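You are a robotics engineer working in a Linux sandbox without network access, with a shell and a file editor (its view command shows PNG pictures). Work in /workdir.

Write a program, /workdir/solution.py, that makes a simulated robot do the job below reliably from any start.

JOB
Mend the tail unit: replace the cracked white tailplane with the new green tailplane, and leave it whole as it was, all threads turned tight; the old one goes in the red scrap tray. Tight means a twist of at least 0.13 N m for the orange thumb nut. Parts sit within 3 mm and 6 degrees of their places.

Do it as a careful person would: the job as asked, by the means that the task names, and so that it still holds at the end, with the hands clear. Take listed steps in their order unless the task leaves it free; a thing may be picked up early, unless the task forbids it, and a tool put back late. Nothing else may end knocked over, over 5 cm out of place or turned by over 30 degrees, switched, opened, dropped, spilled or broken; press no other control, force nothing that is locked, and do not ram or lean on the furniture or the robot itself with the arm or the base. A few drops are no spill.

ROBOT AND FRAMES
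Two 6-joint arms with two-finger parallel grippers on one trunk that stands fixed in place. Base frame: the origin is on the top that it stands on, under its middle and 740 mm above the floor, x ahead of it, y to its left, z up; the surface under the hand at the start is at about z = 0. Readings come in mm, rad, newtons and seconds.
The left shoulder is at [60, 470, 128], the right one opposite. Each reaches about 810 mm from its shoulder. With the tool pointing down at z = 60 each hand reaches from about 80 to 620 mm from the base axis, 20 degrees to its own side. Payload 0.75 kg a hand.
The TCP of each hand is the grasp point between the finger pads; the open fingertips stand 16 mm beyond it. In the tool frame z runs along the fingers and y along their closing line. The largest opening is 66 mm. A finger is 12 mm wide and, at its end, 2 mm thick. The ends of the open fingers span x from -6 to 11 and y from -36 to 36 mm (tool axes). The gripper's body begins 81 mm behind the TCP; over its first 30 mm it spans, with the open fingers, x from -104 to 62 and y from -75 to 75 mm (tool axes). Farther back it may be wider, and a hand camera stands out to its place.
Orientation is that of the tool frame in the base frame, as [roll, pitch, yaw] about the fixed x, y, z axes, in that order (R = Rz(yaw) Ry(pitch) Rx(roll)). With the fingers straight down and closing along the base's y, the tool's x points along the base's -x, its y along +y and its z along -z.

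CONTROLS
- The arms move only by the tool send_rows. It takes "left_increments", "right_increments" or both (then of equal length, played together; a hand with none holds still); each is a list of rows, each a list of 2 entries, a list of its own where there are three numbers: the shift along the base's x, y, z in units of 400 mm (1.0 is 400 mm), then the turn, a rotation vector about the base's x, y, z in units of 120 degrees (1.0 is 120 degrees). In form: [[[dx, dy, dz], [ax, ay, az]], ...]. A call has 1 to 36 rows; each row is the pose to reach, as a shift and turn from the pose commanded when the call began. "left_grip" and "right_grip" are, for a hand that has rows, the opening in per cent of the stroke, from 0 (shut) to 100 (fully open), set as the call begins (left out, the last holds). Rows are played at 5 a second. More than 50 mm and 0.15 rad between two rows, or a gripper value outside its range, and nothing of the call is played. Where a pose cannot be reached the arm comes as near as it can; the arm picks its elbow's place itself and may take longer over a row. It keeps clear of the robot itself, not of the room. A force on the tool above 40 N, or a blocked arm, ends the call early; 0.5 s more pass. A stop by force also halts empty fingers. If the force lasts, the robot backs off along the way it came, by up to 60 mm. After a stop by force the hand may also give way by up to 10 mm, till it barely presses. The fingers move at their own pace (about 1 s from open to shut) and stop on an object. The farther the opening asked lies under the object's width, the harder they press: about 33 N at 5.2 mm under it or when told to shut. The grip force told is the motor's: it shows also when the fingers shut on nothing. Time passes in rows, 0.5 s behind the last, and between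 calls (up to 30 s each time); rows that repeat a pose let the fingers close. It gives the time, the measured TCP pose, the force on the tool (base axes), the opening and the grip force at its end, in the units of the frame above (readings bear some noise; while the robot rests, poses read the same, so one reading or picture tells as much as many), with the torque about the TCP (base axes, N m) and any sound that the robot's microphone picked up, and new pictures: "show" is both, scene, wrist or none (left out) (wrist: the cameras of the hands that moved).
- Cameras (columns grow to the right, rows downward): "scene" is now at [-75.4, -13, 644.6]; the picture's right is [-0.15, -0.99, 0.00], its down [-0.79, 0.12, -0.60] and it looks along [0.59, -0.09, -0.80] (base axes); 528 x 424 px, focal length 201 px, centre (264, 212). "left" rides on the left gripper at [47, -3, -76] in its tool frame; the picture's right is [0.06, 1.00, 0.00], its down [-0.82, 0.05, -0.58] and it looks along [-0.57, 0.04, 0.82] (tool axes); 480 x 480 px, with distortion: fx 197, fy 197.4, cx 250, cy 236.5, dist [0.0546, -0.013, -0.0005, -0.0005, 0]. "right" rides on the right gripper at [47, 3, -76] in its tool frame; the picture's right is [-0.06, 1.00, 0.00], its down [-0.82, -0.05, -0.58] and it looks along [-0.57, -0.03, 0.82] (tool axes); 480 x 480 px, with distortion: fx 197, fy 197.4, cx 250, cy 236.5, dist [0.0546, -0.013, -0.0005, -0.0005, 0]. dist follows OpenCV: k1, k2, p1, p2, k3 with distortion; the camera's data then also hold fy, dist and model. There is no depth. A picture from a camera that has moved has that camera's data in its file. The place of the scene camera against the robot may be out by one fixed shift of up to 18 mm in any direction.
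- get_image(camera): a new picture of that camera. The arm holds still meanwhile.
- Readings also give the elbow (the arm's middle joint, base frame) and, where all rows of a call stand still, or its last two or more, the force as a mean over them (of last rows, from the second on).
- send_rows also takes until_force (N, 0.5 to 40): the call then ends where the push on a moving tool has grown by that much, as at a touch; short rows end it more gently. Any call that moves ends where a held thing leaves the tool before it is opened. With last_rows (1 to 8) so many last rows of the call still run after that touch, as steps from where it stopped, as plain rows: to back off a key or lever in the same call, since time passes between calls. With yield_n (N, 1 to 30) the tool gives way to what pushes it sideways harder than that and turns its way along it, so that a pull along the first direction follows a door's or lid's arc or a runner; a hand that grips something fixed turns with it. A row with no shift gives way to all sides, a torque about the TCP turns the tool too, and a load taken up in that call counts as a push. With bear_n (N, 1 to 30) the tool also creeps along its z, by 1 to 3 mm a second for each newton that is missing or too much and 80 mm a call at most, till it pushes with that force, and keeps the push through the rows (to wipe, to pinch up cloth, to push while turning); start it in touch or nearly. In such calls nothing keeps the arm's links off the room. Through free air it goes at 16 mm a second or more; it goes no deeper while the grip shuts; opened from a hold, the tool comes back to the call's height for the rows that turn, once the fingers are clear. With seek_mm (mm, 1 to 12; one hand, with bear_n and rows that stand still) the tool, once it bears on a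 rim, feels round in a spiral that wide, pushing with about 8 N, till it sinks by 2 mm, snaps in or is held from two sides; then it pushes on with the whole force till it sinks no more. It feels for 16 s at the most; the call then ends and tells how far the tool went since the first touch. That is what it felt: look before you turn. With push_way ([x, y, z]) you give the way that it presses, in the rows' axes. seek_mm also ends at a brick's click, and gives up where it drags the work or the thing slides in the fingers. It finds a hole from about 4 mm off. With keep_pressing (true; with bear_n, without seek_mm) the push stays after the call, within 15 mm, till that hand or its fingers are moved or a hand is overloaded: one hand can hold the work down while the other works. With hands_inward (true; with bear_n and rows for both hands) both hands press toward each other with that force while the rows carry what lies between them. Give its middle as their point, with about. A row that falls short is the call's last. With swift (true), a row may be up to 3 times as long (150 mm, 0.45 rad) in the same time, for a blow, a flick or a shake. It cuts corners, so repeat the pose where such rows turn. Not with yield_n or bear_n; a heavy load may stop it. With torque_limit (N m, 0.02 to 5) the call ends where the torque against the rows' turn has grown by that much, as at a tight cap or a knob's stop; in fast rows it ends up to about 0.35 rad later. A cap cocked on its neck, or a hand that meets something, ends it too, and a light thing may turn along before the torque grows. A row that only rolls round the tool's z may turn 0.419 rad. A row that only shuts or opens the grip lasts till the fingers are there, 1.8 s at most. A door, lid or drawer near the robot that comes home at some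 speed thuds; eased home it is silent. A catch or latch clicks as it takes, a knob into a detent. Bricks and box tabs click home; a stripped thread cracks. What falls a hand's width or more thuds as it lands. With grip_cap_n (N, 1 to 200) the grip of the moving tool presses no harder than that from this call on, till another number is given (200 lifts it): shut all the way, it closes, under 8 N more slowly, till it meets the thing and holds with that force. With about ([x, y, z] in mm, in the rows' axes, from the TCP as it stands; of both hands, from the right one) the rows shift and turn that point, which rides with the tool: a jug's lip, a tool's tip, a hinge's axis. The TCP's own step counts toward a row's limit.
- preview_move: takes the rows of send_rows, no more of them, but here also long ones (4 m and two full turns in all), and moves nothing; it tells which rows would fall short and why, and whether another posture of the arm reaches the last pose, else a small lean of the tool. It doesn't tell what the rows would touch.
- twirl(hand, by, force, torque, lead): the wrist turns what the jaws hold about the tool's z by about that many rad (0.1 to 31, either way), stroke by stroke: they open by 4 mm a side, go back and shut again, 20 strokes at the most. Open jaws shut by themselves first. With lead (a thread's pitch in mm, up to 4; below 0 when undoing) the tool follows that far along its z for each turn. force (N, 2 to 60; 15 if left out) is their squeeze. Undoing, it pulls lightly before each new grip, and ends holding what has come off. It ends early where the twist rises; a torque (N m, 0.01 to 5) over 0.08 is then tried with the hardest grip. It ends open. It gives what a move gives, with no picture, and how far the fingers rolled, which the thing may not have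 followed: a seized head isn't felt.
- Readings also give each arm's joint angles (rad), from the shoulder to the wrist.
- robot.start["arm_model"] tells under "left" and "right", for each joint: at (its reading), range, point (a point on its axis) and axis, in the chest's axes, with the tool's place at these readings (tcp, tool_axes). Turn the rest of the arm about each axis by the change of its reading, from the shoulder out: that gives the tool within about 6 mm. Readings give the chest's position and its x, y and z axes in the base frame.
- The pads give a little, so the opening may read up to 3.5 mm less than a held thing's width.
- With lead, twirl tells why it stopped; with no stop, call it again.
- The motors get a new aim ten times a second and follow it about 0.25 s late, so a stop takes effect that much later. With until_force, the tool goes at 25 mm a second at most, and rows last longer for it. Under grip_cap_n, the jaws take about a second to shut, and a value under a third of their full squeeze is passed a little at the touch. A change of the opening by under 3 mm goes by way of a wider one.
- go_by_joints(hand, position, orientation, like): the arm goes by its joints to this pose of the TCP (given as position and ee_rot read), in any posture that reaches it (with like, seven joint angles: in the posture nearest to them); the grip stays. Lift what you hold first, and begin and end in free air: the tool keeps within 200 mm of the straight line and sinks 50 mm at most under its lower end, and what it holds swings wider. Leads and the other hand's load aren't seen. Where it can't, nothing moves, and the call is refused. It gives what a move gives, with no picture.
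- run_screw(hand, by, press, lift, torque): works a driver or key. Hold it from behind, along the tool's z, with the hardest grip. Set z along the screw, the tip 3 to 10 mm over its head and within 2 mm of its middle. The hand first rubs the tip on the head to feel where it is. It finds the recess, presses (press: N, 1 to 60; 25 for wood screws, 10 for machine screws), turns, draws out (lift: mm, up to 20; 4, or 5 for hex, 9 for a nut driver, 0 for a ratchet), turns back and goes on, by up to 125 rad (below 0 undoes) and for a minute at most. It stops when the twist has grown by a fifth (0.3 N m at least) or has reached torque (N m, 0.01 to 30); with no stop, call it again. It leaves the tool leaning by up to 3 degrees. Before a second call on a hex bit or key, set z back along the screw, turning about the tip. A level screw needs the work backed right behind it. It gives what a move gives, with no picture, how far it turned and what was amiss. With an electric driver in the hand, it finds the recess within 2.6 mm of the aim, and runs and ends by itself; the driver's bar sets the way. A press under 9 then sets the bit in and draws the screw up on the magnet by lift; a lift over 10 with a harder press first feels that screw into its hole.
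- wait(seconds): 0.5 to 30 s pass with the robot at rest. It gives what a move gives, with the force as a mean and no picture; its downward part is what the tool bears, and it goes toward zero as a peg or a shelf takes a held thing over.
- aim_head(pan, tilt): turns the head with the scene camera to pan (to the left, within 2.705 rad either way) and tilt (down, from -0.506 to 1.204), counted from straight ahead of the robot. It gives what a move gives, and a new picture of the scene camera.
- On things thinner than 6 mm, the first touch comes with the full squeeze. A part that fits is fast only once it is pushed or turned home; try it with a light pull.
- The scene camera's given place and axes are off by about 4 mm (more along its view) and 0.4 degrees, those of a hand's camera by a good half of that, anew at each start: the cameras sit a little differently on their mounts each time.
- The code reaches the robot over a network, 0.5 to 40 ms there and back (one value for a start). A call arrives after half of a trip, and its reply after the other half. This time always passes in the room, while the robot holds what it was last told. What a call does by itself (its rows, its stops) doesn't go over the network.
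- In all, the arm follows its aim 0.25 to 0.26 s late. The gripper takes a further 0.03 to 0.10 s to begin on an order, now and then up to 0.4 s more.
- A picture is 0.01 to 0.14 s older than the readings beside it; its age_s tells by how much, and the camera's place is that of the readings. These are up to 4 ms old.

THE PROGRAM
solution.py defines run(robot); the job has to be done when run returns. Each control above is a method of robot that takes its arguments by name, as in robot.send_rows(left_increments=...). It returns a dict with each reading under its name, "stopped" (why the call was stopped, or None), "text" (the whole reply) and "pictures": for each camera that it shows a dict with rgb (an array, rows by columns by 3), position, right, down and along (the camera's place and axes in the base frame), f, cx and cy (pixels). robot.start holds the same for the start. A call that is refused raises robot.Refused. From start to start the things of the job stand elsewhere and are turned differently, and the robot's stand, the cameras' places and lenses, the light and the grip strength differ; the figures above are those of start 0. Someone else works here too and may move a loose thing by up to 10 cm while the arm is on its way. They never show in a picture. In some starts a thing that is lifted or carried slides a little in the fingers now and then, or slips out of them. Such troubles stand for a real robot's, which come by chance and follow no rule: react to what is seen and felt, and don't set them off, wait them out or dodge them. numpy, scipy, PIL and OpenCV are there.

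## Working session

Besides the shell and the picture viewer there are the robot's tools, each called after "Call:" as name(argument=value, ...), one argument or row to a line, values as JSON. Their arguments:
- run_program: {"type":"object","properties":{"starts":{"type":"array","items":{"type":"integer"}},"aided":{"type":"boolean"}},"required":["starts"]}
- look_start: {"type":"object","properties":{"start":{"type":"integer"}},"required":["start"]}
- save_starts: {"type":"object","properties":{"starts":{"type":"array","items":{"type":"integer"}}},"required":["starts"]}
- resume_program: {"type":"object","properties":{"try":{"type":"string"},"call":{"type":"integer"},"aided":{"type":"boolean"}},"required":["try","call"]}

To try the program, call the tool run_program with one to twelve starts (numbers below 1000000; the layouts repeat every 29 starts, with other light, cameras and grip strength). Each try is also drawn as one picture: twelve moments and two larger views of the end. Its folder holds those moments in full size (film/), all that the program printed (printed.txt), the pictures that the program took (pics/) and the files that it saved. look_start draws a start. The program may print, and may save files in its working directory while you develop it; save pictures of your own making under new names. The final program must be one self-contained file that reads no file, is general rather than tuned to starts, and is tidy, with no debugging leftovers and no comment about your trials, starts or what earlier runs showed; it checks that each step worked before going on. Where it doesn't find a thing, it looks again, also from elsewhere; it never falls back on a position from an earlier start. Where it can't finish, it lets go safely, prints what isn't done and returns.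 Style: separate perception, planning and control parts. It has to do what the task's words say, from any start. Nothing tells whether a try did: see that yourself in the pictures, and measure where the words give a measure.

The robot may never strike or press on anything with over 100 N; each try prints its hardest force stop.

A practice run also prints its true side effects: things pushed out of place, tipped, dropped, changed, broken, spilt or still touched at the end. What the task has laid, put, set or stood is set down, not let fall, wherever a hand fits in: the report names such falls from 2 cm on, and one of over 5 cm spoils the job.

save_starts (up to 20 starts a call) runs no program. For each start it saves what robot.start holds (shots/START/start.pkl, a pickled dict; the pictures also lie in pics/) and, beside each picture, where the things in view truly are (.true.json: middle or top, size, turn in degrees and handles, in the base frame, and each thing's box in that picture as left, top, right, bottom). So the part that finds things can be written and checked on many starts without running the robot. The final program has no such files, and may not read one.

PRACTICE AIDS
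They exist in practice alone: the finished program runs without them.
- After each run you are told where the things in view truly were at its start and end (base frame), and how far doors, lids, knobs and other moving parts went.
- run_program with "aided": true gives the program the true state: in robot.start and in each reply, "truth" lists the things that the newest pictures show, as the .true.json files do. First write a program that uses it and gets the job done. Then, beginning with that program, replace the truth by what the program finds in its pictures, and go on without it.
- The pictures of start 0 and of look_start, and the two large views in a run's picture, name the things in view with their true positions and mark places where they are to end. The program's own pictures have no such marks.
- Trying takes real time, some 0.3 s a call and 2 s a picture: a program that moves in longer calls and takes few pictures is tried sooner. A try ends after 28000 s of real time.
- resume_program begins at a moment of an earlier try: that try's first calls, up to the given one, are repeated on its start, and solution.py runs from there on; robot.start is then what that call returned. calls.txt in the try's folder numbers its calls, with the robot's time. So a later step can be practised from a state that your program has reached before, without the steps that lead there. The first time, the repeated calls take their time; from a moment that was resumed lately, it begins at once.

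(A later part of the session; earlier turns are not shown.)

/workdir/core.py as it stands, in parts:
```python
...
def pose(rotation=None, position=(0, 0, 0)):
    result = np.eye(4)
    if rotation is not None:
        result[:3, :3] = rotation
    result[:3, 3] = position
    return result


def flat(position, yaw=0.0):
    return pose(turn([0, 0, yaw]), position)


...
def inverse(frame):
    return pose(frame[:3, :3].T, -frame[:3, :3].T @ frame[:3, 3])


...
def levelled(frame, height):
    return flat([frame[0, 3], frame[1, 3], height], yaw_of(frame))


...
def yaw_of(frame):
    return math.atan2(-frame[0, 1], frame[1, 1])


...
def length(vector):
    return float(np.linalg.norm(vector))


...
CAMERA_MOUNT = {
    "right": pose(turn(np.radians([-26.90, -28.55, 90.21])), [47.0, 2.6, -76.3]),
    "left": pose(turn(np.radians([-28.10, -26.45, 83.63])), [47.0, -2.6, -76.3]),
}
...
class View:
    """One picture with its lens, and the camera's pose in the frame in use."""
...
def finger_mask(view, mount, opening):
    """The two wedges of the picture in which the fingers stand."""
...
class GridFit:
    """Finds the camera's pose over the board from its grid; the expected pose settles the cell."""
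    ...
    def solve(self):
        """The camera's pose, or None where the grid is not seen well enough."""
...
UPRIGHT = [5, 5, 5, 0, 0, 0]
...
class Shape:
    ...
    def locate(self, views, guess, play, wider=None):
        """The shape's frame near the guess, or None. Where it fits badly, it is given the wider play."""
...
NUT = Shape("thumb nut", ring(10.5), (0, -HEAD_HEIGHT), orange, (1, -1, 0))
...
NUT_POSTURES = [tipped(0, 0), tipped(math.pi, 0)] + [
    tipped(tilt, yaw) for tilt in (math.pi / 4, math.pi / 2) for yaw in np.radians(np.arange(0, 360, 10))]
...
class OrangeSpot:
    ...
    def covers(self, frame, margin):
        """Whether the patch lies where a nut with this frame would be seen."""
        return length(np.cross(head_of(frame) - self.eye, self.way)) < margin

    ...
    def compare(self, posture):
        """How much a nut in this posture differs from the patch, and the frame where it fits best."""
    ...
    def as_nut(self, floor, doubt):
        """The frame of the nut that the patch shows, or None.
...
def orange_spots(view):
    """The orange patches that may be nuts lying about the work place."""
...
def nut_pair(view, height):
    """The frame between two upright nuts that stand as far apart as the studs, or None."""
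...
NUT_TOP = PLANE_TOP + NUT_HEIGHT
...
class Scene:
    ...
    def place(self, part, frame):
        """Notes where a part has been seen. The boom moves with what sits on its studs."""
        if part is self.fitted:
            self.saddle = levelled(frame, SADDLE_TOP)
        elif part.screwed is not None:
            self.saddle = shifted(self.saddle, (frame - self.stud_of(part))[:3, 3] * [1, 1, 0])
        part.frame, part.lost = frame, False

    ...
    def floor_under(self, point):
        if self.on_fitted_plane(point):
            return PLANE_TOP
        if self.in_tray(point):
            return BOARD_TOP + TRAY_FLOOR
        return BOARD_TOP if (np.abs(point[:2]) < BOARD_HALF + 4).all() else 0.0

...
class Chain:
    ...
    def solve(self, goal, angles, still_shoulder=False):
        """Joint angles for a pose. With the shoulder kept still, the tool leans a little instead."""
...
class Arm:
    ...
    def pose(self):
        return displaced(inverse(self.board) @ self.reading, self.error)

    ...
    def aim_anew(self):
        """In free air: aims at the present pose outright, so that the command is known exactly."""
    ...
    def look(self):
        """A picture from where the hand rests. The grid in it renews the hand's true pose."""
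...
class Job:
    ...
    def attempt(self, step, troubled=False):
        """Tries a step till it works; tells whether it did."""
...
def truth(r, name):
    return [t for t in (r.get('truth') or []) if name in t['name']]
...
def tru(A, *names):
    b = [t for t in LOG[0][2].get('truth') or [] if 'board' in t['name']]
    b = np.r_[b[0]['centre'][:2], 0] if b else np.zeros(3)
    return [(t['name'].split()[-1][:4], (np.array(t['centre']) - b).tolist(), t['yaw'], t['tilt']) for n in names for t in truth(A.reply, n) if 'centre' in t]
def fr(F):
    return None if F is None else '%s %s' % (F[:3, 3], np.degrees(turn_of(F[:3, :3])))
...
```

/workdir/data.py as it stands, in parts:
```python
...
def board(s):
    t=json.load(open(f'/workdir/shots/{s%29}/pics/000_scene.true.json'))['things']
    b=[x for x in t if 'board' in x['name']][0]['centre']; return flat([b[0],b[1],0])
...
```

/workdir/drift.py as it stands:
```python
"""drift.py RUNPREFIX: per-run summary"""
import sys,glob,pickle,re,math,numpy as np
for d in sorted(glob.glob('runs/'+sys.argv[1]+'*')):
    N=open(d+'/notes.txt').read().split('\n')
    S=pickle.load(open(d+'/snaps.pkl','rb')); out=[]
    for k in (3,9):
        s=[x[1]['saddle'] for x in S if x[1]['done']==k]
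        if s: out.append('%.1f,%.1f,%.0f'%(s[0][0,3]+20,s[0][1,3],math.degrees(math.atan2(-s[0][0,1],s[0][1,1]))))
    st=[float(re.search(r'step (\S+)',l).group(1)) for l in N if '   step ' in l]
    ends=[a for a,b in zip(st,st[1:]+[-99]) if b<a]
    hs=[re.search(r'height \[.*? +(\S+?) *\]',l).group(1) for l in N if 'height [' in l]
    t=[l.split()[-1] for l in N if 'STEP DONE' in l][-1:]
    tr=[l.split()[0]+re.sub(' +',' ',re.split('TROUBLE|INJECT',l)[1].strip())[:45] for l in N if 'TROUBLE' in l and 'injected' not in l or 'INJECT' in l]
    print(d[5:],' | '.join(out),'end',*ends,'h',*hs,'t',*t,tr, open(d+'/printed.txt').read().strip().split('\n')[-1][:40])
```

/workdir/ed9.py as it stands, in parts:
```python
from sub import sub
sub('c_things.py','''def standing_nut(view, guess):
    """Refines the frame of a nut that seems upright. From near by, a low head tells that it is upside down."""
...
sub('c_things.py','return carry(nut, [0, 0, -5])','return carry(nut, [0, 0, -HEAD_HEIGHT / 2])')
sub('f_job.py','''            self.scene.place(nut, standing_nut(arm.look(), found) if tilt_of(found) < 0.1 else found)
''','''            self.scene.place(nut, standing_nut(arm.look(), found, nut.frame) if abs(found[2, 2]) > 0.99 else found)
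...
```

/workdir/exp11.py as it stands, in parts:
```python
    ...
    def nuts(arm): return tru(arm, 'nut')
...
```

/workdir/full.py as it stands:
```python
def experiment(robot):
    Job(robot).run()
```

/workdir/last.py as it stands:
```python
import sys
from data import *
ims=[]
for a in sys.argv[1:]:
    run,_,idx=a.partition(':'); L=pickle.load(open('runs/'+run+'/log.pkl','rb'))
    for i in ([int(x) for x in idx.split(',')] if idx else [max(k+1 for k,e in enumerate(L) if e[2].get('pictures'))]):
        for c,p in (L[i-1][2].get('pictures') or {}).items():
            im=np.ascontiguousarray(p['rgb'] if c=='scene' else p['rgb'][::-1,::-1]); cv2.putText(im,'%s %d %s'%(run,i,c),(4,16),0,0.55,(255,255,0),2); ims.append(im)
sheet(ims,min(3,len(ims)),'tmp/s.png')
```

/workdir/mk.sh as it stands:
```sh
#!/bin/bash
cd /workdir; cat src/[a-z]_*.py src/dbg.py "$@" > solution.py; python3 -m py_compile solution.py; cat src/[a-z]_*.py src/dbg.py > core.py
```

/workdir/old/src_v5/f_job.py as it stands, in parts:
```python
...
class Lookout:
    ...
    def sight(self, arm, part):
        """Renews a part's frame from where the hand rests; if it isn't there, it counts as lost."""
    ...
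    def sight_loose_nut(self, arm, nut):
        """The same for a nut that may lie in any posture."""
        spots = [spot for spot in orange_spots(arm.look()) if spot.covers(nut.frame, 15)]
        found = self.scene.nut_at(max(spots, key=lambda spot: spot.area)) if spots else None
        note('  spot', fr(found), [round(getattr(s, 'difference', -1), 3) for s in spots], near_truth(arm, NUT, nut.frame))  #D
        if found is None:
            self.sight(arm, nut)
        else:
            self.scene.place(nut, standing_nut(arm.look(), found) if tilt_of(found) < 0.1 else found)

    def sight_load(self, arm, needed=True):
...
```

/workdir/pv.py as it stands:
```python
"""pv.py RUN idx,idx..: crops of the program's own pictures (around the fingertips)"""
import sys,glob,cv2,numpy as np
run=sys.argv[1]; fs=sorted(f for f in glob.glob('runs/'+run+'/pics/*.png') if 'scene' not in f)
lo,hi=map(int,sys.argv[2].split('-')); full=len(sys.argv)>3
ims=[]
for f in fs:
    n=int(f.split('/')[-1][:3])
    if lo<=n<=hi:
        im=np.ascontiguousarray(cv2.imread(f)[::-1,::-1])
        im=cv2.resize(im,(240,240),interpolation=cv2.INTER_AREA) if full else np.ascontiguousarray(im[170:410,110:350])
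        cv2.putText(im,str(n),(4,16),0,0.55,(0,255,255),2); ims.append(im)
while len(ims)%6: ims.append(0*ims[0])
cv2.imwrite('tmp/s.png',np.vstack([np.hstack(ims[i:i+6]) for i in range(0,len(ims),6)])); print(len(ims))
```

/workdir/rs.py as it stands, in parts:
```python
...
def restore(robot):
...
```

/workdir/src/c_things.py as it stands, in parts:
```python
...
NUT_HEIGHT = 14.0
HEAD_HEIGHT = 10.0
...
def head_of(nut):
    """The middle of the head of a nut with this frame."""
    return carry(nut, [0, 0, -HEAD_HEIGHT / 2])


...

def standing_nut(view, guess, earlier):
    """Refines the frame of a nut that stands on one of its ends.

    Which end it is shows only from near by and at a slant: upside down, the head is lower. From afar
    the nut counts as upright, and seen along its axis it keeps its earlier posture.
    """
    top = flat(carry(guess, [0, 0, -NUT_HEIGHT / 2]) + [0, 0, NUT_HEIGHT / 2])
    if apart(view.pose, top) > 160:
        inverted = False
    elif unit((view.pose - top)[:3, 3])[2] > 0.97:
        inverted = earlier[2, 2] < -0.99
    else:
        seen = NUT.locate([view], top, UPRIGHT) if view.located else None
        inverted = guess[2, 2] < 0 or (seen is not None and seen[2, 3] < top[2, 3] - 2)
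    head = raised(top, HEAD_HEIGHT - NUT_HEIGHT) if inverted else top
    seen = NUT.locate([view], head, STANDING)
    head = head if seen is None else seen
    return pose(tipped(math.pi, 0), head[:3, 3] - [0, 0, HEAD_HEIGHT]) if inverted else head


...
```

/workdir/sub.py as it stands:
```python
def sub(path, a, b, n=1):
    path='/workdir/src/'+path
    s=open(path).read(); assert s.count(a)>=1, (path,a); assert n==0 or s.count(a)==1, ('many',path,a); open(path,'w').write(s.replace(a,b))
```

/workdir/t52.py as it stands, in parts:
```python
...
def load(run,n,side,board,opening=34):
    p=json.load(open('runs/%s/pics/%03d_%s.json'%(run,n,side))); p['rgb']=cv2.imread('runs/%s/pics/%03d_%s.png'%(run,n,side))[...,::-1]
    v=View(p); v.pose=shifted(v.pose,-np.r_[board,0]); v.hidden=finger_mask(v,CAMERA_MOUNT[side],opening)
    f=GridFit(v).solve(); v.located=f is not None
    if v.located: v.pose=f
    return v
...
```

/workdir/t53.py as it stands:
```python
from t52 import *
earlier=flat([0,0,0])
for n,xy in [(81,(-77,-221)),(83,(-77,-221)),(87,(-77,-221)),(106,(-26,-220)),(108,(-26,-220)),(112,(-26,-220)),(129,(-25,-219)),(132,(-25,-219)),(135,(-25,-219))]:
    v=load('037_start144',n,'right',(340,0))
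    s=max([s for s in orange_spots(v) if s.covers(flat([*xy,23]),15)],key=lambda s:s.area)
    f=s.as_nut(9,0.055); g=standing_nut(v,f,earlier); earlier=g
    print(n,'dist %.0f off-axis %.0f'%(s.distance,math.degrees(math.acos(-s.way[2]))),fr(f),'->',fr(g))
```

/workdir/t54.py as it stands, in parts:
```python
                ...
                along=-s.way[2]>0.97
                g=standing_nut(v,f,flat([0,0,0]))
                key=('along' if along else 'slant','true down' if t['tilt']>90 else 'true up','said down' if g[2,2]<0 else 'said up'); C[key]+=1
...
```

```bash
cd /workdir && cat > t55.py <<'E'
from data import *
ims=[]
for d,i in (('029_start42',361),('035_start56',293)):
    L=pickle.load(open('runs/'+d+'/log.pkl','rb')); r=L[i-1][2]; B=board(int(d.split('start')[1]))
    for c,p in r['pictures'].items():
        v=View(p); v.pose=inverse(B)@v.pose; v.hidden=finger_mask(v,CAMERA_MOUNT[c],34); v.pose=GridFit(v).solve(); v.located=True
        t=min(truth(r,'nut'),key=lambda t:length(np.array(t['centre'])-B[:3,3]-v.pose[:3,3])); at=np.array(t['centre'])-B[:3,3]
        s=max([s for s in orange_spots(v) if s.covers(flat(at+[0,0,7]),10)],key=lambda s:s.area)
        dd=[s.compare(q)[0] for q in NUT_POSTURES]; f=s.as_nut(at[2]-7,0.055)
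        print(d,at,t['tilt'],'up %.4f down %.4f'%tuple(dd[:2]),fr(f),fr(NUT.locate([v],flat(at+[0,0,7]),UPRIGHT)))
        c=s.middle.astype(int); ims.append(cv2.resize(np.uint8(v.image[c[1]-50:c[1]+50,c[0]-50:c[0]+50])[::-1,::-1,::-1],(300,300)))
cv2.imwrite('tmp/s.png',np.hstack(ims))
E
python3 t55.py
```

```text
029_start42 [  4. 298.  19.] 90 up 0.0585 down 0.0611 [  3.75 305.88  15.71] [-69.28  69.28  69.28] [  3.61 304.79  11.55] [-0. -0. -0.]
035_start56 [-41. 223.  16.] 0 up 0.0054 down 0.0177 [-43.26 221.77  29.77] [0. 0. 0.] [-41.25 222.09  23.84] [-0. -0.  0.]
```

View /workdir/tmp/s.png

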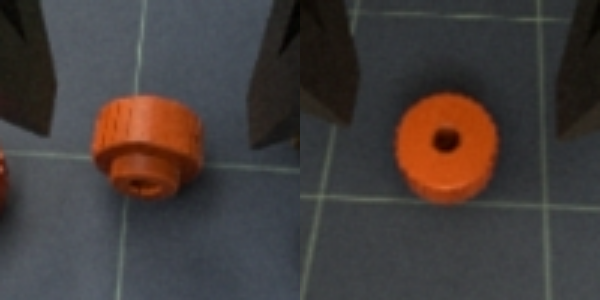

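```bash
cd /workdir && cat > ed10.py <<'E'
from sub import sub
sub('c_things.py','def standing_nut(view, guess, earlier):','def standing_nut(view, guess, earlier, floor):')
sub('c_things.py','''        seen = NUT.locate([view], top, UPRIGHT) if view.located else None
        inverted = guess[2, 2] < 0 or (seen is not None and seen[2, 3] < top[2, 3] - 2)
''','''        inverted = guess[2, 2] < 0
        seen = NUT.locate([view], top, UPRIGHT) if view.located else None
        if seen is not None and HEAD_HEIGHT - 3 < seen[2, 3] - floor < NUT_HEIGHT + 3:
            top, inverted = levelled(seen, floor + NUT_HEIGHT), inverted or seen[2, 3] - floor < HEAD_HEIGHT + 2
''')
sub('f_job.py','''            self.sight(arm, nut)
        else:
            self.scene.place(nut, standing_nut(arm.look(), found, nut.frame) if abs(found[2, 2]) > 0.99 else found)
''','''            return self.sight(arm, nut)
        if abs(found[2, 2]) > 0.99:
            found = standing_nut(arm.look(), found, nut.frame, self.scene.floor_under(head_of(found)))
        self.scene.place(nut, found)
''')
E
python3 ed10.py && ./mk.sh full.py && sed -i 's/standing_nut(v,f,earlier)/standing_nut(v,f,earlier,9)/' t53.py && sed -i 's/standing_nut(v,f,flat(\[0,0,0\]))/standing_nut(v,f,flat([0,0,0]),9 if at[2]<18.5 else 13)/' t54.py && python3 t53.py | cut -d' ' -f1,14- && timeout 550 python3 t54.py; python3 pv.py 037_start144 330-400
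```

```text
81 ] [0. 0. 0.] -> [ -77.29 -220.76   23.  ] [ 0. -0.  0.]
83 ] [  0. 180.   0.] -> [ -76.72 -220.61    9.  ] [  0. 180.   0.]
87 [0. 0. 0.] -> [ -77.   -220.56    9.  ] [  0. 180.   0.]
106  ] [0. 0. 0.] -> [ -26.96 -219.79   23.  ] [ 0. -0.  0.]
108 ] [  0. 180.   0.] -> [ -26.24 -219.82    9.  ] [  0. 180.   0.]
112 [0. 0. 0.] -> [ -26.77 -220.04    9.  ] [  0. 180.   0.]
129 [0. 0. 0.] -> [ -25.29 -219.09   23.  ] [ 0. -0. -0.]
132 ] [  0. 180.   0.] -> [ -24.58 -219.08    9.  ] [  0. 180.   0.]
135 [0. 0. 0.] -> [ -25.05 -219.1     9.  ] [  0. 180.   0.]
('along', 'true down', 'said up') 4
('along', 'true up', 'said up') 4
('other', False) 2
('slant', 'true down', 'said down') 24
('slant', 'true up', 'said up') 188
24
```

View /workdir/tmp/s.png

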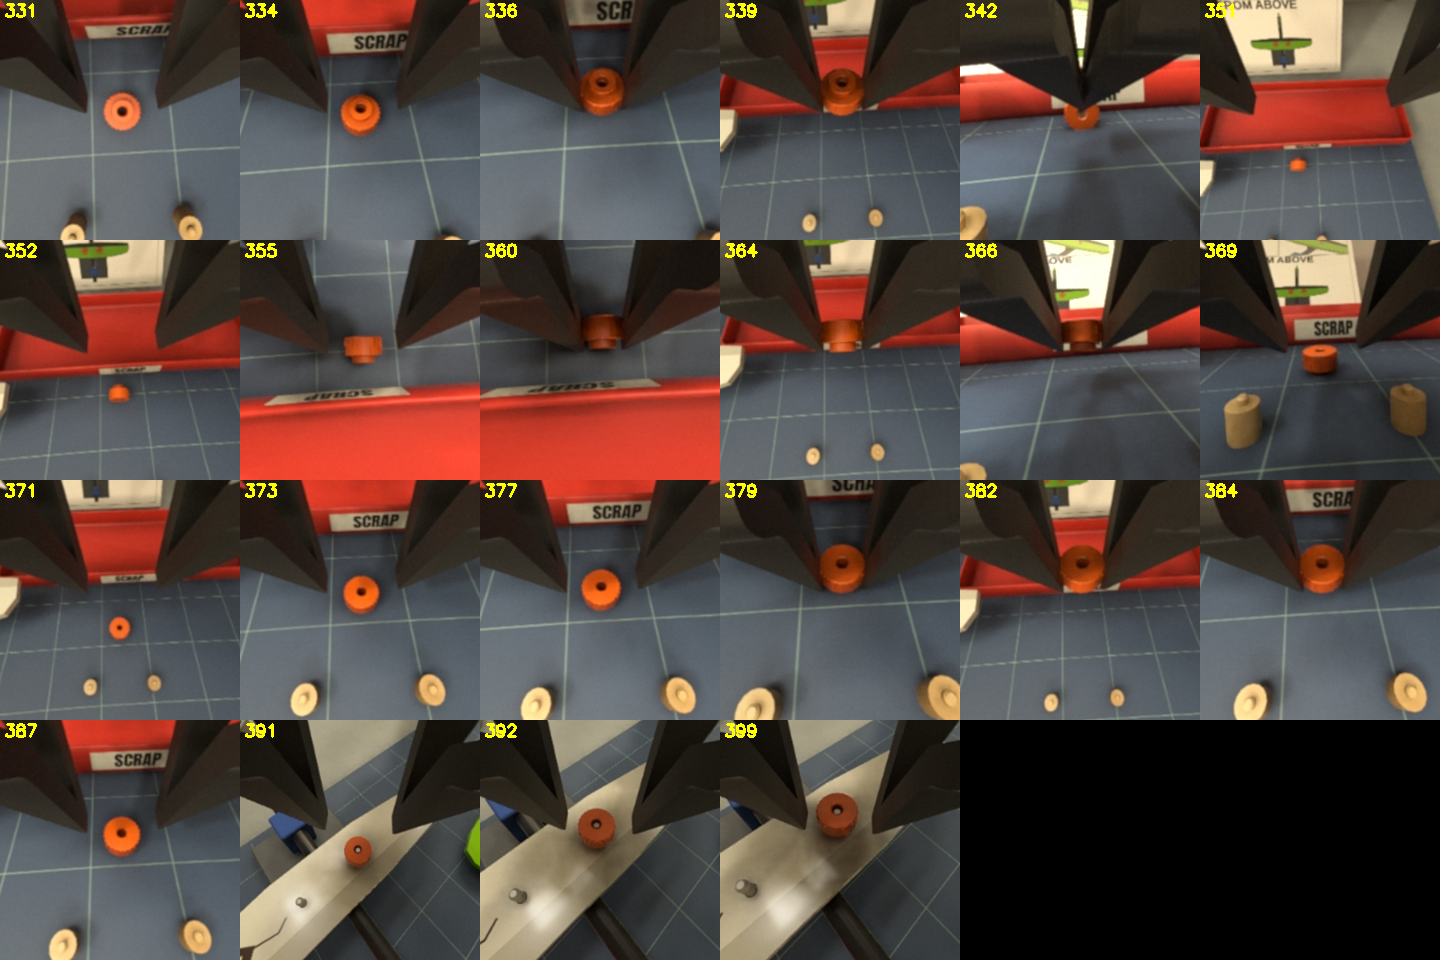

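Call:
run_program(
  starts=[144],
  aided=true,
)

```text
start 144: the program ran to its end; ended at 640 s after 311 calls; force stops 0; side effects: none; picture: runs/038_start144/film.png
truly, at the start (base frame, mm): new green tailplane middle [395.0, 250.0, 33.0], turned -90.0 degrees; orange thumb nut middle [320.0, 26.0, 93.0], turned -90.0 degrees; orange thumb nut middle [320.0, -26.0, 93.0], turned -90.0 degrees; cracked white tailplane middle [320.0, 0.0, 82.0], turned -90.0 degrees; tail scrap top [415.0, -235.0, 13.0], turned -90.0 degrees; red scrap tray middle [415.0, -235.0, 24.0], turned -90.0 degrees; tail boom middle [326.0, 0.0, 78.0], turned -90.0 degrees; tail repair board middle [340.0, 0.0, 15.0], turned -90.0 degrees; tail leaflet middle [601.0, -90.0, 133.0], turned -89.0 degrees
truly, at the end (base frame, mm): new green tailplane middle [321.0, -1.0, 82.0], turned -91.0 degrees; orange thumb nut middle [322.0, 26.0, 93.0], turned -69.0 degrees; orange thumb nut middle [321.0, -26.0, 93.0], turned 173.0 degrees; cracked white tailplane middle [416.0, -236.0, 17.0], turned -90.0 degrees; tail scrap top [415.0, -235.0, 13.0], turned -90.0 degrees; red scrap tray middle [415.0, -235.0, 24.0], turned -90.0 degrees; tail boom middle [328.0, 0.0, 78.0], turned -91.0 degrees; tail leaflet middle [601.0, -90.0, 133.0], turned -89.0 degrees; tail repair board middle [340.0, 0.0, 15.0], turned -90.0 degrees
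The tail unit is mended.
```

```bash
cd /workdir && cat res.py; echo ----; cut -c1-300 rs.py | head -8; echo ----; cat cont.py; echo ----; cat stress.py
```

```text
"""res.py RUN [snapshot index]: writes rs.py with restore(robot) -> Job"""
import sys,pickle,base64
run='runs/'+sys.argv[1]; k=int(sys.argv[2]) if len(sys.argv)>2 else -1
L=pickle.load(open(run+'/log.pkl','rb')); st=L[0][2]; S=pickle.load(open(run+'/snaps.pkl','rb'))
print('snapshots (call, steps done)',[(s[0],s[1]['done']) for s in S],'-> use',S[k][0],'of',len(L)-1)
keep={k:st[k] for k in ('arm_model','chest axes','chest position')}
keep['truth']=[t for t in st.get('truth') or [] if 'board' in t['name']]
open('rs.py','w').write('import base64\nSAVED = '+repr(base64.b64encode(pickle.dumps((keep,S[k][1]))))+"""
def restore(robot):
    global measure_mount, View
    keep, state = pickle.loads(base64.b64decode(SAVED))
    robot.start = {**robot.start, **keep, 'pictures': {'left': 0, 'right': 0}}; LOG[0] = ('start', {}, robot.start)
    mm, vv = measure_mount, View; measure_mount = View = lambda *a: None
    job = Job(robot); measure_mount, View = mm, vv
    robot.start['pictures'] = {}
    P = parts(job); job.done = state['done']
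    for k in ('saddle', 'tray', 'rack', 'origin'): setattr(job.scene, k, state.get(k, state['saddle']))
    job.scene.fitted = None if state['fitted'] is None else P[state['fitted']]
    job.twists = dict(zip(job.scene.nuts, state['twists']))
    for p, v in zip(P, state['parts']): p.frame, p.lost, p.screwed, p.parked = v
    for a, d in zip(job.arms, state['arms']):
        a.__dict__.update(d); a.load = None if d['load'] is None else P[d['load']]
    return job
""")
----
import base64
SAVED = b'gASVMRMAAAAAAAB9lCiMCWFybV9tb2RlbJR9lCiMBGxlZnSUfZQojAJhdJRdlChHP901qFh5PdlHP5r7fpD/lyRHAAAAAAAAAABHP/fJZntfG+9Hv0EKE384xUNHP/o68QI2OyVHP90CNjslb/xljAVyYW5nZZRdlChdlChHwAhvRJEpiJBHQAhvRJEpiJBlXZQoR7/9CtA9mpVCRz/zjDTBqKxcZV2UKEcAAAAAAAAAAEcAAAAAAAAAAGVdlChHP6HfuTibUgBHQAjagElme19lXZQoR8AIb0
def restore(robot):
    global measure_mount, View
    keep, state = pickle.loads(base64.b64decode(SAVED))
    robot.start = {**robot.start, **keep, 'pictures': {'left': 0, 'right': 0}}; LOG[0] = ('start', {}, robot.start)
    mm, vv = measure_mount, View; measure_mount = View = lambda *a: None
    job = Job(robot); measure_mount, View = mm, vv
----
def experiment(robot):
    job = restore(robot)
    job.attempt(lambda: None, troubled=True)
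    job.run()
----
import zlib
def experiment(robot):
    rng = np.random.default_rng(zlib.crc32(robot.start['pictures']['left']['rgb'].tobytes()) + SEED)
    job = Job(robot); sc = job.scene; steps = job.steps(); job.done = 0
    global print
    say = print; print = lambda *a: None
    def do(step, troubled=False):
        ok = job.attempt(step, troubled); snapshot(job); return ok
    def drop(arm, a, b, lowa, lowb):
        u = rng.random()
        if u < 0.2: F = pose(a[:3, :3], [*a[:2, 3], rng.uniform(lowa, 170)])
        elif u < 0.8 or lowb is None:
            F = displaced(a, offset(b, a) * rng.random()); F[2, 3] = 170
        else: F = pose(b[:3, :3], [*b[:2, 3], rng.uniform(lowb, 170)])
        goal = F @ inverse(arm.held) if arm.load.shape is not NUT else over(F, 4)
        arm.travel(goal)
        arm.play([arm.command], opening=arm.opening + 8); arm.play([arm.command] * 3, opening=0)
        note('DROP', arm.load.shape.name, F[:3, 3]); snapshot(job)
    def result(ok):
        a = job.arms[0]; a.seen = None; a.reply['pictures'] = {}; a.look()
        note('RESULT', ok, tru(a, 'boom', 'tray'), a.reply['clock'])
        return ok
    for name, step in steps[:3]:
        do(step); job.done += 1
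    for k in range(N_WHITE):
        box = []
        if not do(lambda: box.append(job.pick_plane(sc.old, tray_place(sc.tray, sc.expected(sc.old))))): return
        drop(box[0], sc.seat, tray_place(sc.tray, sc.seat), 110, None)
        if not result(do(job.scrap_old_plane, True)): return
    do(job.scrap_old_plane); job.done = 6
    def rerack():
        if sc.new.lost: job.eyes.find_plane(sc.new)
        if not lies_at(sc.new.frame, sc.rack, 12): job.lay_down(job.pick_plane(sc.new, sc.rack))
        if not lies_at(sc.new.frame, sc.rack, 12): raise Trouble('not on rack')
    for k in range(N_GREEN):
        box = []
        if not do(lambda: box.append(job.pick_plane(sc.new, sc.seat, usual_only=True))): return
        drop(box[0], sc.rack, sc.seat, 50, 110)
        if not result(do(rerack, True)): return
    if not do(job.fit_new_plane): return
    job.done = 7
    for k in range(N_NUT):
        nut = sc.nuts[k % 2]; box = []
        def get():
            if nut.lost: job.eyes.find_nut(nut)
            box.append(job.fetch_nut(nut))
        if not do(get): return
        drop(box[0], flat([-35, 220 * box[0].sign, 23]), flat(sc.stud_of(nut)[:3, 3] + [14, 0, 0]), 40, 125)
        def back():
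            if nut.lost: job.eyes.find_nut(nut)
            if nut.screwed is not None: job.park(job.unscrew(nut))
            else: job.park(job.fetch_nut(nut))
        if not result(do(back, True)): return
    say('all done')
```

```bash
cd /workdir && python3 res.py 038_start144 0 && cat > cont5.py <<'E'
def experiment(robot):
    job = restore(robot); sc = job.scene
    for a in job.arms: a.command = a.angles; a.aim_anew()
    nut = sc.nuts[0]; nut.screwed = None; nut.frame = flat([-77, -221, 23]); nut.lost = True
    print(job.attempt(partial(job.take_off_nut, nut)), tru(job.arms[1], 'nut'))
E
./mk.sh rs.py cont5.py
```

```text
snapshots (call, steps done) [(8, 1), (52, 2), (97, 3), (111, 4), (111, 5), (111, 6), (136, 7), (217, 8), (309, 9), (311, 10)] -> use 8 of 311
```

Call:
resume_program(
  try="037_start144",
  call=80,
  aided=true,
)

```text
start 144: the program ran to its end; ended at 264 s after 53 calls; force stops 0; side effects: none; picture: runs/039_start144/film.png
truly, at the start (base frame, mm): new green tailplane middle [395.0, 250.0, 33.0], turned -90.0 degrees; orange thumb nut middle [320.0, 26.0, 93.0], turned -90.0 degrees; orange thumb nut middle [320.0, -26.0, 93.0], turned -90.0 degrees; cracked white tailplane middle [320.0, 0.0, 82.0], turned -90.0 degrees; tail scrap top [415.0, -235.0, 13.0], turned -90.0 degrees; red scrap tray middle [415.0, -235.0, 24.0], turned -90.0 degrees; tail boom middle [326.0, 0.0, 78.0], turned -90.0 degrees; tail repair board middle [340.0, 0.0, 15.0], turned -90.0 degrees; tail leaflet middle [601.0, -90.0, 133.0], turned -89.0 degrees
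truly, at the end (base frame, mm): new green tailplane middle [395.0, 250.0, 33.0], turned -90.0 degrees; orange thumb nut middle [320.0, 23.0, 93.0], turned -91.0 degrees; orange thumb nut middle [306.0, -220.0, 16.0], turned -158.0 degrees; cracked white tailplane middle [320.0, -3.0, 82.0], turned -91.0 degrees; tail scrap top [415.0, -235.0, 13.0], turned -90.0 degrees; red scrap tray middle [415.0, -235.0, 24.0], turned -90.0 degrees; tail boom middle [326.0, -3.0, 78.0], turned -91.0 degrees; tail repair board middle [340.0, 0.0, 15.0], turned -90.0 degrees; tail leaflet middle [601.0, -90.0, 133.0], turned -89.0 degrees
True [('nut', [-20.0, 23.0, 93.0], -91.0, 0), ('nut', [-34.0, -220.0, 16.0], -158.0, 0)]
```

```bash
cd /workdir && ./mk.sh full.py; grep -l -i "slide\|recentre\|straighten" ed*.py cont*.py old/*/*.py t4*.py t5*.py 2>/dev/null; for f in cont2.py cont3.py cont4.py; do echo "--- $f"; cut -c1-220 $f | head -50; done; ls runs | sed -n '/^02[5-9]/p;/^03[0-4]/p' | tr '\n' ' '
```

```text
ed5.py
--- cont2.py
def experiment(robot):
    job = restore(robot)
    job.run()
--- cont3.py
def experiment(robot):
    job = restore(robot)
    job.attempt(lambda: None, troubled=True)
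    name, step = job.steps()[job.done]
    print(name, job.attempt(step))
--- cont4.py
def experiment(robot):
    job = restore(robot)
    job.scene.nuts[1].lost = True
    job.attempt(lambda: None, troubled=True)
    def back():
        nut = job.scene.nuts[1]
        if nut.lost: job.eyes.find_nut(nut)
        job.park(job.fetch_nut(nut))
    print(job.attempt(back))
025_start30 025_start31 025_start32 025_start33 025_start34 025_start35 025_start36 025_start37 025_start38 025_start39 025_start40 025_start41 026_start101 026_start102 027_start102 028_start32 028_start33 028_start42 028_start43 028_start44 028_start45 028_start46 028_start47 029_start32 029_start33 029_start42 029_start43 029_start44 029_start45 030_start48 030_start49 030_start50 030_start51 030_start52 030_start53 030_start54 030_start55 031_start49 032_start32 032_start33 032_start38 032_start42 032_start43 032_start44 033_start38 034_start42 
```

```bash
cd /workdir && python3 drift.py 030 | cut -c1-90; python3 - <<'E'
import json
t=json.load(open('/workdir/shots/0/pics/000_scene.true.json'))
print({k:(v if k!='things' else None) for k,v in t.items()})
for x in t['things']: print({k:v for k,v in x.items() if k!='box'})
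E
```

```text
030_start48 -0.2,0.2,1 | 0.9,1.3,1 end 1.0 1.0 h 100.43 98.99 t 641.7 ['[224]the thumb nut
030_start49 0.1,6.5,3 | 3.6,6.7,2 end 0.95 1.25 h 99.38 98.9 t 674.3 [] The tail unit is m
030_start50 -0.9,0.4,1 | -0.0,1.6,0 end 0.8 0.9 h 100.55 99.11 t 650.6 ['[144]the thumb nu
030_start51 1.0,4.0,3 | 5.8,2.5,0 end 1.15 0.65 h 98.33 99.89 t 659.9 [] The tail unit is 
030_start52 0.5,-2.8,-1 | 0.9,-1.8,-1 end 0.65 1.1 h 100.94 100.42 t 656.4 [] The tail uni
030_start53 -0.3,-0.6,0 | 0.7,-1.0,-1 end 0.8 1.4 h 100.52 98.5 t 698.2 ['[45]stopped in r
030_start54 -0.9,0.1,1 | 0.7,-0.1,-0 end 0.85 1.05 h 99.65 99.23 t 607.4 [] The tail unit 
030_start55 1.9,3.0,0 | 2.9,1.9,-1 end 0.55 1.1 h 99.09 99.4 t 636.0 [] The tail unit is m
{'time_s': 0.0, 'things': None}
{'name': 'new green tailplane', 'centre': [345.0, 250.0, 33.0], 'size': [260.0, 52.0, 7.0], 'yaw': -90.0, 'tilt': 0, 'foot_top_z': [29.0, 36.0]}
{'name': 'orange thumb nut', 'centre': [270.0, 26.0, 93.0], 'size': [21.0, 21.0, 14.0], 'yaw': -90.0, 'tilt': 0, 'foot_top_z': [86.0, 100.0]}
{'name': 'orange thumb nut', 'centre': [270.0, -26.0, 93.0], 'size': [21.0, 21.0, 14.0], 'yaw': -90.0, 'tilt': 0, 'foot_top_z': [86.0, 100.0]}
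{'name': 'cracked white tailplane', 'centre': [270.0, 0.0, 82.0], 'size': [260.0, 52.0, 7.0], 'yaw': -90.0, 'tilt': 0, 'foot_top_z': [79.0, 86.0]}
{'name': 'tail scrap', 'top': [365.0, -235.0, 13.0], 'size': [304.0, 99.0], 'yaw': -90.0}
{'name': 'red scrap tray', 'centre': [365.0, -235.0, 24.0], 'size': [310.0, 105.0, 30.0], 'yaw': -90.0, 'tilt': 0, 'foot_top_z': [9.0, 39.0]}
{'name': 'tail boom', 'centre': [276.0, 0.0, 78.0], 'size': [100.0, 243.0, 138.0], 'yaw': -90.0, 'tilt': 0, 'foot_top_z': [9.0, 147.0]}
{'name': 'tail repair board', 'centre': [290.0, 0.0, 15.0], 'size': [800.0, 280.0, 29.0], 'yaw': -90.0, 'tilt': 0, 'foot_top_z': [0.0, 29.0]}
{'name': 'tail leaflet', 'centre': [551.0, -12.0, 133.0], 'size': [420.0, 193.0, 265.0], 'yaw': -88.0, 'tilt': 0, 'foot_top_z': [0.0, 265.0]}
```

```bash
cd /workdir && cut -c1-200 ed5.py | head -90; grep -h -i "straight\|astray\|nudge\|slide" runs/031_start49/notes.txt runs/027_start102/notes.txt | head -20; tail -25 runs/031_start49/notes.txt | cut -c1-210
```

```text
from sub import sub
sub('f_job.py','''    def pick_plane(self, plane, target, usual_only=False):
        """Takes a plane and lifts it clear of the studs; gives the arm that holds it."""
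''','''    def clasp_plane(self, plane, target, usual_only):
        """Shuts the fingers on a plane so that they can take it to the target; gives the arm."""
''')
sub('f_job.py','''            raise Trouble(f"the {plane.shape.name} is not between the fingers")
''','''            raise Trouble(f"the {plane.shape.name} is not between the fingers")
        return arm

    def pick_plane(self, plane, target, usual_only=False):
        """Takes a plane and lifts it clear of the studs; gives the arm that holds it."""
        arm = self.clasp_plane(plane, target, usual_only)
''')
sub('f_job.py','''    def clear_hands(self):''','''    def slide_unit_back(self):
        """Turning the nuts shifts the unit a little on the board; this puts it back where it stood."""
        plane, scene = self.scene.new, self.scene
        place = raised(scene.origin, PLANE_THICKNESS)
        if plane.lost:
            self.eyes.find_plane(plane)
        for _ in range(3):
            if lies_at(scene.seat, place, 2):
                return
            arm = self.clasp_plane(plane, place, usual_only=True)
            self.eyes.sight(arm, plane)
            arm.drag(place @ inverse(scene.seat) @ arm.pose)
            scene.saddle = scene.origin
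            arm.grip(STROKE)
            arm.move(raised(arm.pose, 40), stride=8, look=True)
            self.eyes.sight(arm, plane)

    def clear_hands(self):''')
sub('f_job.py','''                + [("taking the hands away", self.clear_hands)])''','''                + [("sliding the unit back", self.slide_unit_back), ("taking the hands away", self.clear_hands)
sub('e_arm.py','''    def grip(self''','''    def drag(self, goal):
        """Moves level against friction: it aims farther by what is still missing."""
        aim = goal
        for _ in range(6):
            self.move(aim, stride=2, still_shoulder=True)
            miss = self.miss(goal) * [1, 1, 0, 0, 0, 1]
            show(self, 'drag', goal)  #D
            if length(miss[:2]) < 0.7 and abs(miss[5]) < 0.015:
                return
            aim = displaced(aim, 0.6 * miss)

    def grip(self''')
[20]   plane grasp left [ 0. 16. -0.] [119.66 119.66 -15.04] cost 0.00 crowd 0.0
[22]   see green l  [-23.77  -6.02  86.  ] [-0.  -0.  -2.1] d [-0.1 -4.5 -0. ] share 0.70 alt 0.70 0.64 ([-24.0, -6.0, 82.0], -92.0, 0)
[30] picked l at [-23.3   11.3   85.47] tilt [ -0.72 -14.03] yaw -92.3 miss [ 0.11 -1.33  0.52] [-0.14 -0.16  0.22] F [2.2, -2.0, 0.5] Mz 0.11 w 50.8 None t 710.6
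[30]   see green l  [-23.75  -3.32  85.6 ] [-0.5  0.  -2.1] d [ 0.   2.7 -0.4] share 0.72 alt 0.72 0.73 ([-24.0, -6.0, 82.0], -92.0, 0)
[31] drag l at [-22.93  11.91  85.18] tilt [ -0.48 -13.91] yaw -91.6 miss [2.87 2.35 0.  ] [-0.07 -0.05  1.67] F [-0.5, -5.4, -0.4] Mz -0.09 w 50.8 None t 712.4
[32] drag l at [-23.13  12.01  85.18] tilt [ -0.49 -13.8 ] yaw -91.3 miss [3.07 2.25 0.  ] [-0.19 -0.16  1.3 ] F [2.8, -9.0, 1.6] Mz -0.39 w 50.8 None t 713.9
[33] drag l at [-22.63  12.51  85.18] tilt [ -0.46 -13.68] yaw -90.2 miss [2.57 1.75 0.  ] [-0.32 -0.38  0.27] F [1.7, -10.0, 2.4] Mz -0.26 w 50.8 None t 715.9
[34] drag l at [-21.73  12.91  84.98] tilt [ -0.41 -13.89] yaw -89.4 miss [1.67 1.35 0.2 ] [-0.1  -0.55 -0.61] F [-0.9, -8.1, 0.2] Mz -0.02 w 50.8 None t 717.8
[35] drag l at [-21.63  13.51  84.88] tilt [ -0.59 -13.78] yaw -89.7 miss [1.57 0.75 0.3 ] [-0.21 -0.66 -0.29] F [-2.0, -7.1, 0.9] Mz 0.04 w 50.8 None t 719.8
[36] drag l at [-20.93  13.91  84.98] tilt [ -0.79 -14.01] yaw -89.3 miss [0.87 0.35 0.2 ] [ 0.02 -0.95 -0.62] F [-2.3, -5.9, 0.1] Mz 0.07 w 50.8 None t 721.9
[38]   see green l  [-22.24   1.62  86.  ] [-0.  -0.   0.3] d [-2.1  2.  -0. ] share 0.59 alt 0.59 0.59 ([-22.0, -3.0, 82.0], -90.0, 0)
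[38]   plane grasp left [ 0. 16.  0.] [119.66 119.66 -15.04] cost 0.00 crowd 0.0
[40]   see green l  [-22.19   1.46  86.  ] [-0.   0.   0.2] d [ 0.  -0.2 -0. ] share 0.69 alt 0.69 0.69 ([-22.0, -3.0, 82.0], -90.0, 0)
[40]   plane grasp left [ 0. 16.  0.] [119.66 119.66 -15.04] cost 0.00 crowd 0.0
[42]   see green l  [-22.14  -4.01  86.  ] [ 0.  -0.   0.3] d [ 0.1 -5.5 -0. ] share 0.71 alt 0.71 0.71 ([-22.0, -3.0, 82.0], -90.0, 0)
[47] picked l at [-22.1   12.63  86.07] tilt [  0.08 -13.97] yaw -89.8 miss [-0.13 -0.64 -0.08] [-0.21  0.03  0.13] F [2.8, -2.5, 1.7] Mz -0.12 w 51.1 None t 737.1
[47]   see green l  [-22.2   -0.85  85.57] [-0.5 -0.   0.2] d [-0.1  3.2 -0.4] share 0.72 alt 0.72 0.73 ([-22.0, -3.0, 82.0], -90.0, 0)
[48] drag l at [-22.18  13.7   85.92] tilt [ -0.11 -13.96] yaw -89.6 miss [ 2.12 -0.43  0.  ] [-0.06 -0.22 -0.31] F [-4.1, 1.9, -9.7] Mz 0.24 w 51.1 None t 738.7
[49] drag l at [-21.58  14.1   85.92] tilt [ -0.21 -13.97] yaw -90.0 miss [ 1.52 -0.83  0.  ] [-0.05 -0.22  0.09] F [-5.1, 3.7, -9.4] Mz 0.1 w 51.1 None t 740.0
[50] drag l at [-21.48  14.    85.92] tilt [ -0.23 -14.08] yaw -90.1 miss [ 1.42 -0.73  0.  ] [ 0.06 -0.22  0.2 ] F [-3.8, 2.3, -7.6] Mz -0.07 w 51.1 None t 741.6
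[51] drag l at [-20.98  13.1   86.02] tilt [ -0.03 -14.2 ] yaw -90.4 miss [ 0.92  0.17 -0.1 ] [0.18 0.05 0.47] F [-3.5, 2.5, -7.0] Mz -0.19 w 51.1 None t 743.1
[52] drag l at [-20.68  13.    86.22] tilt [ -0.06 -14.2 ] yaw -90.5 miss [ 0.62  0.27 -0.3 ] [0.19 0.05 0.59] F [-3.6, 2.4, -8.1] Mz -0.24 w 51.1 None t 744.8
[54]   see green l  [-20.37   1.31  86.  ] [-0.   0.  -0.7] d [-0.2  1.7 -0. ] share 0.59 alt 0.59 0.59 ([-20.0, -4.0, 82.0], -91.0, 0)
[54] STEP DONE sliding the unit back [-20.37   1.31  79.  ] [ 0.    0.   -0.75] 747.9
[56] STEP DONE taking the hands away [-20.37   1.31  79.  ] [ 0.    0.   -0.75] 754.1
```

```bash
cd /workdir && cat > t56.py <<'E'
from data import *
O=[]
for d in sorted(glob.glob('runs/03[0256]*')):
    o=pickle.load(open(d+'/snaps.pkl','rb'))[0][1].get('origin')
    if o is not None: O.append([o[0,3]+20,o[1,3],math.degrees(yaw_of(o))])
O=np.array(O); print('origin error: mean',O.mean(0),'sd',O.std(0),'max',np.abs(O).max(0),len(O))
d='031_start49'; L=pickle.load(open('runs/'+d+'/log.pkl','rb')); B=board(49)
for i,e in enumerate(L):
    r=e[2]
    for c,p in (r.get('pictures') or {}).items():
        if i<15 or c=='scene': continue
        v=View(p); v.pose=inverse(B)@v.pose; v.hidden=finger_mask(v,CAMERA_MOUNT[c],r[c+'_grip_width']); f=GridFit(v).solve(); v.located=f is not None
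        if v.located: v.pose=f
        print(i+1,c,v.located,v.pose[:3,3].round(),fr(nut_pair(v,NUT_TOP)),[(np.array(t['centre'])-B[:3,3])[:2].tolist() for t in truth(r,'nut')])
E
python3 t56.py; python3 last.py 031_start49:20,22,30
```

```text
origin error: mean [-0.11 -0.59  0.03] sd [0.07 0.18 0.08] max [0.28 0.85 0.25] 28
18 left True [-27.  84. 191.] [-23.78  -6.85 100.  ] [ 0.   0.  -3.6] [[-22.0, 19.0], [-25.0, -33.0]]
20 left True [-24.  89. 240.] [-23.79  -6.91 100.  ] [ 0.    0.   -3.59] [[-22.0, 19.0], [-25.0, -33.0]]
22 left True [-23.  92. 179.] [-23.74  -6.79 100.  ] [ 0.    0.   -3.63] [[-22.0, 19.0], [-25.0, -33.0]]
30 left True [-24.  79. 149.] [-23.79  -6.52 100.  ] [ 0.    0.   -3.68] [[-22.0, 19.0], [-25.0, -33.0]]
38 left True [-23.  81. 189.] [-22.1  -4.  100. ] [ 0.    0.   -1.32] [[-21.0, 22.0], [-23.0, -30.0]]
40 left True [-24.  93. 238.] [-22.07  -4.08 100.  ] [ 0.    0.   -1.41] [[-21.0, 22.0], [-23.0, -30.0]]
42 left True [-26.  94. 180.] [-22.02  -4.04 100.  ] [ 0.    0.   -1.19] [[-21.0, 22.0], [-23.0, -30.0]]
47 left True [-26.  80. 150.] [-22.13  -3.8  100.  ] [ 0.    0.   -1.35] [[-21.0, 22.0], [-23.0, -30.0]]
54 left True [-18.  81. 192.] [-20.33  -4.5  100.  ] [ 0.    0.   -2.29] [[-19.0, 22.0], [-21.0, -30.0]]
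```

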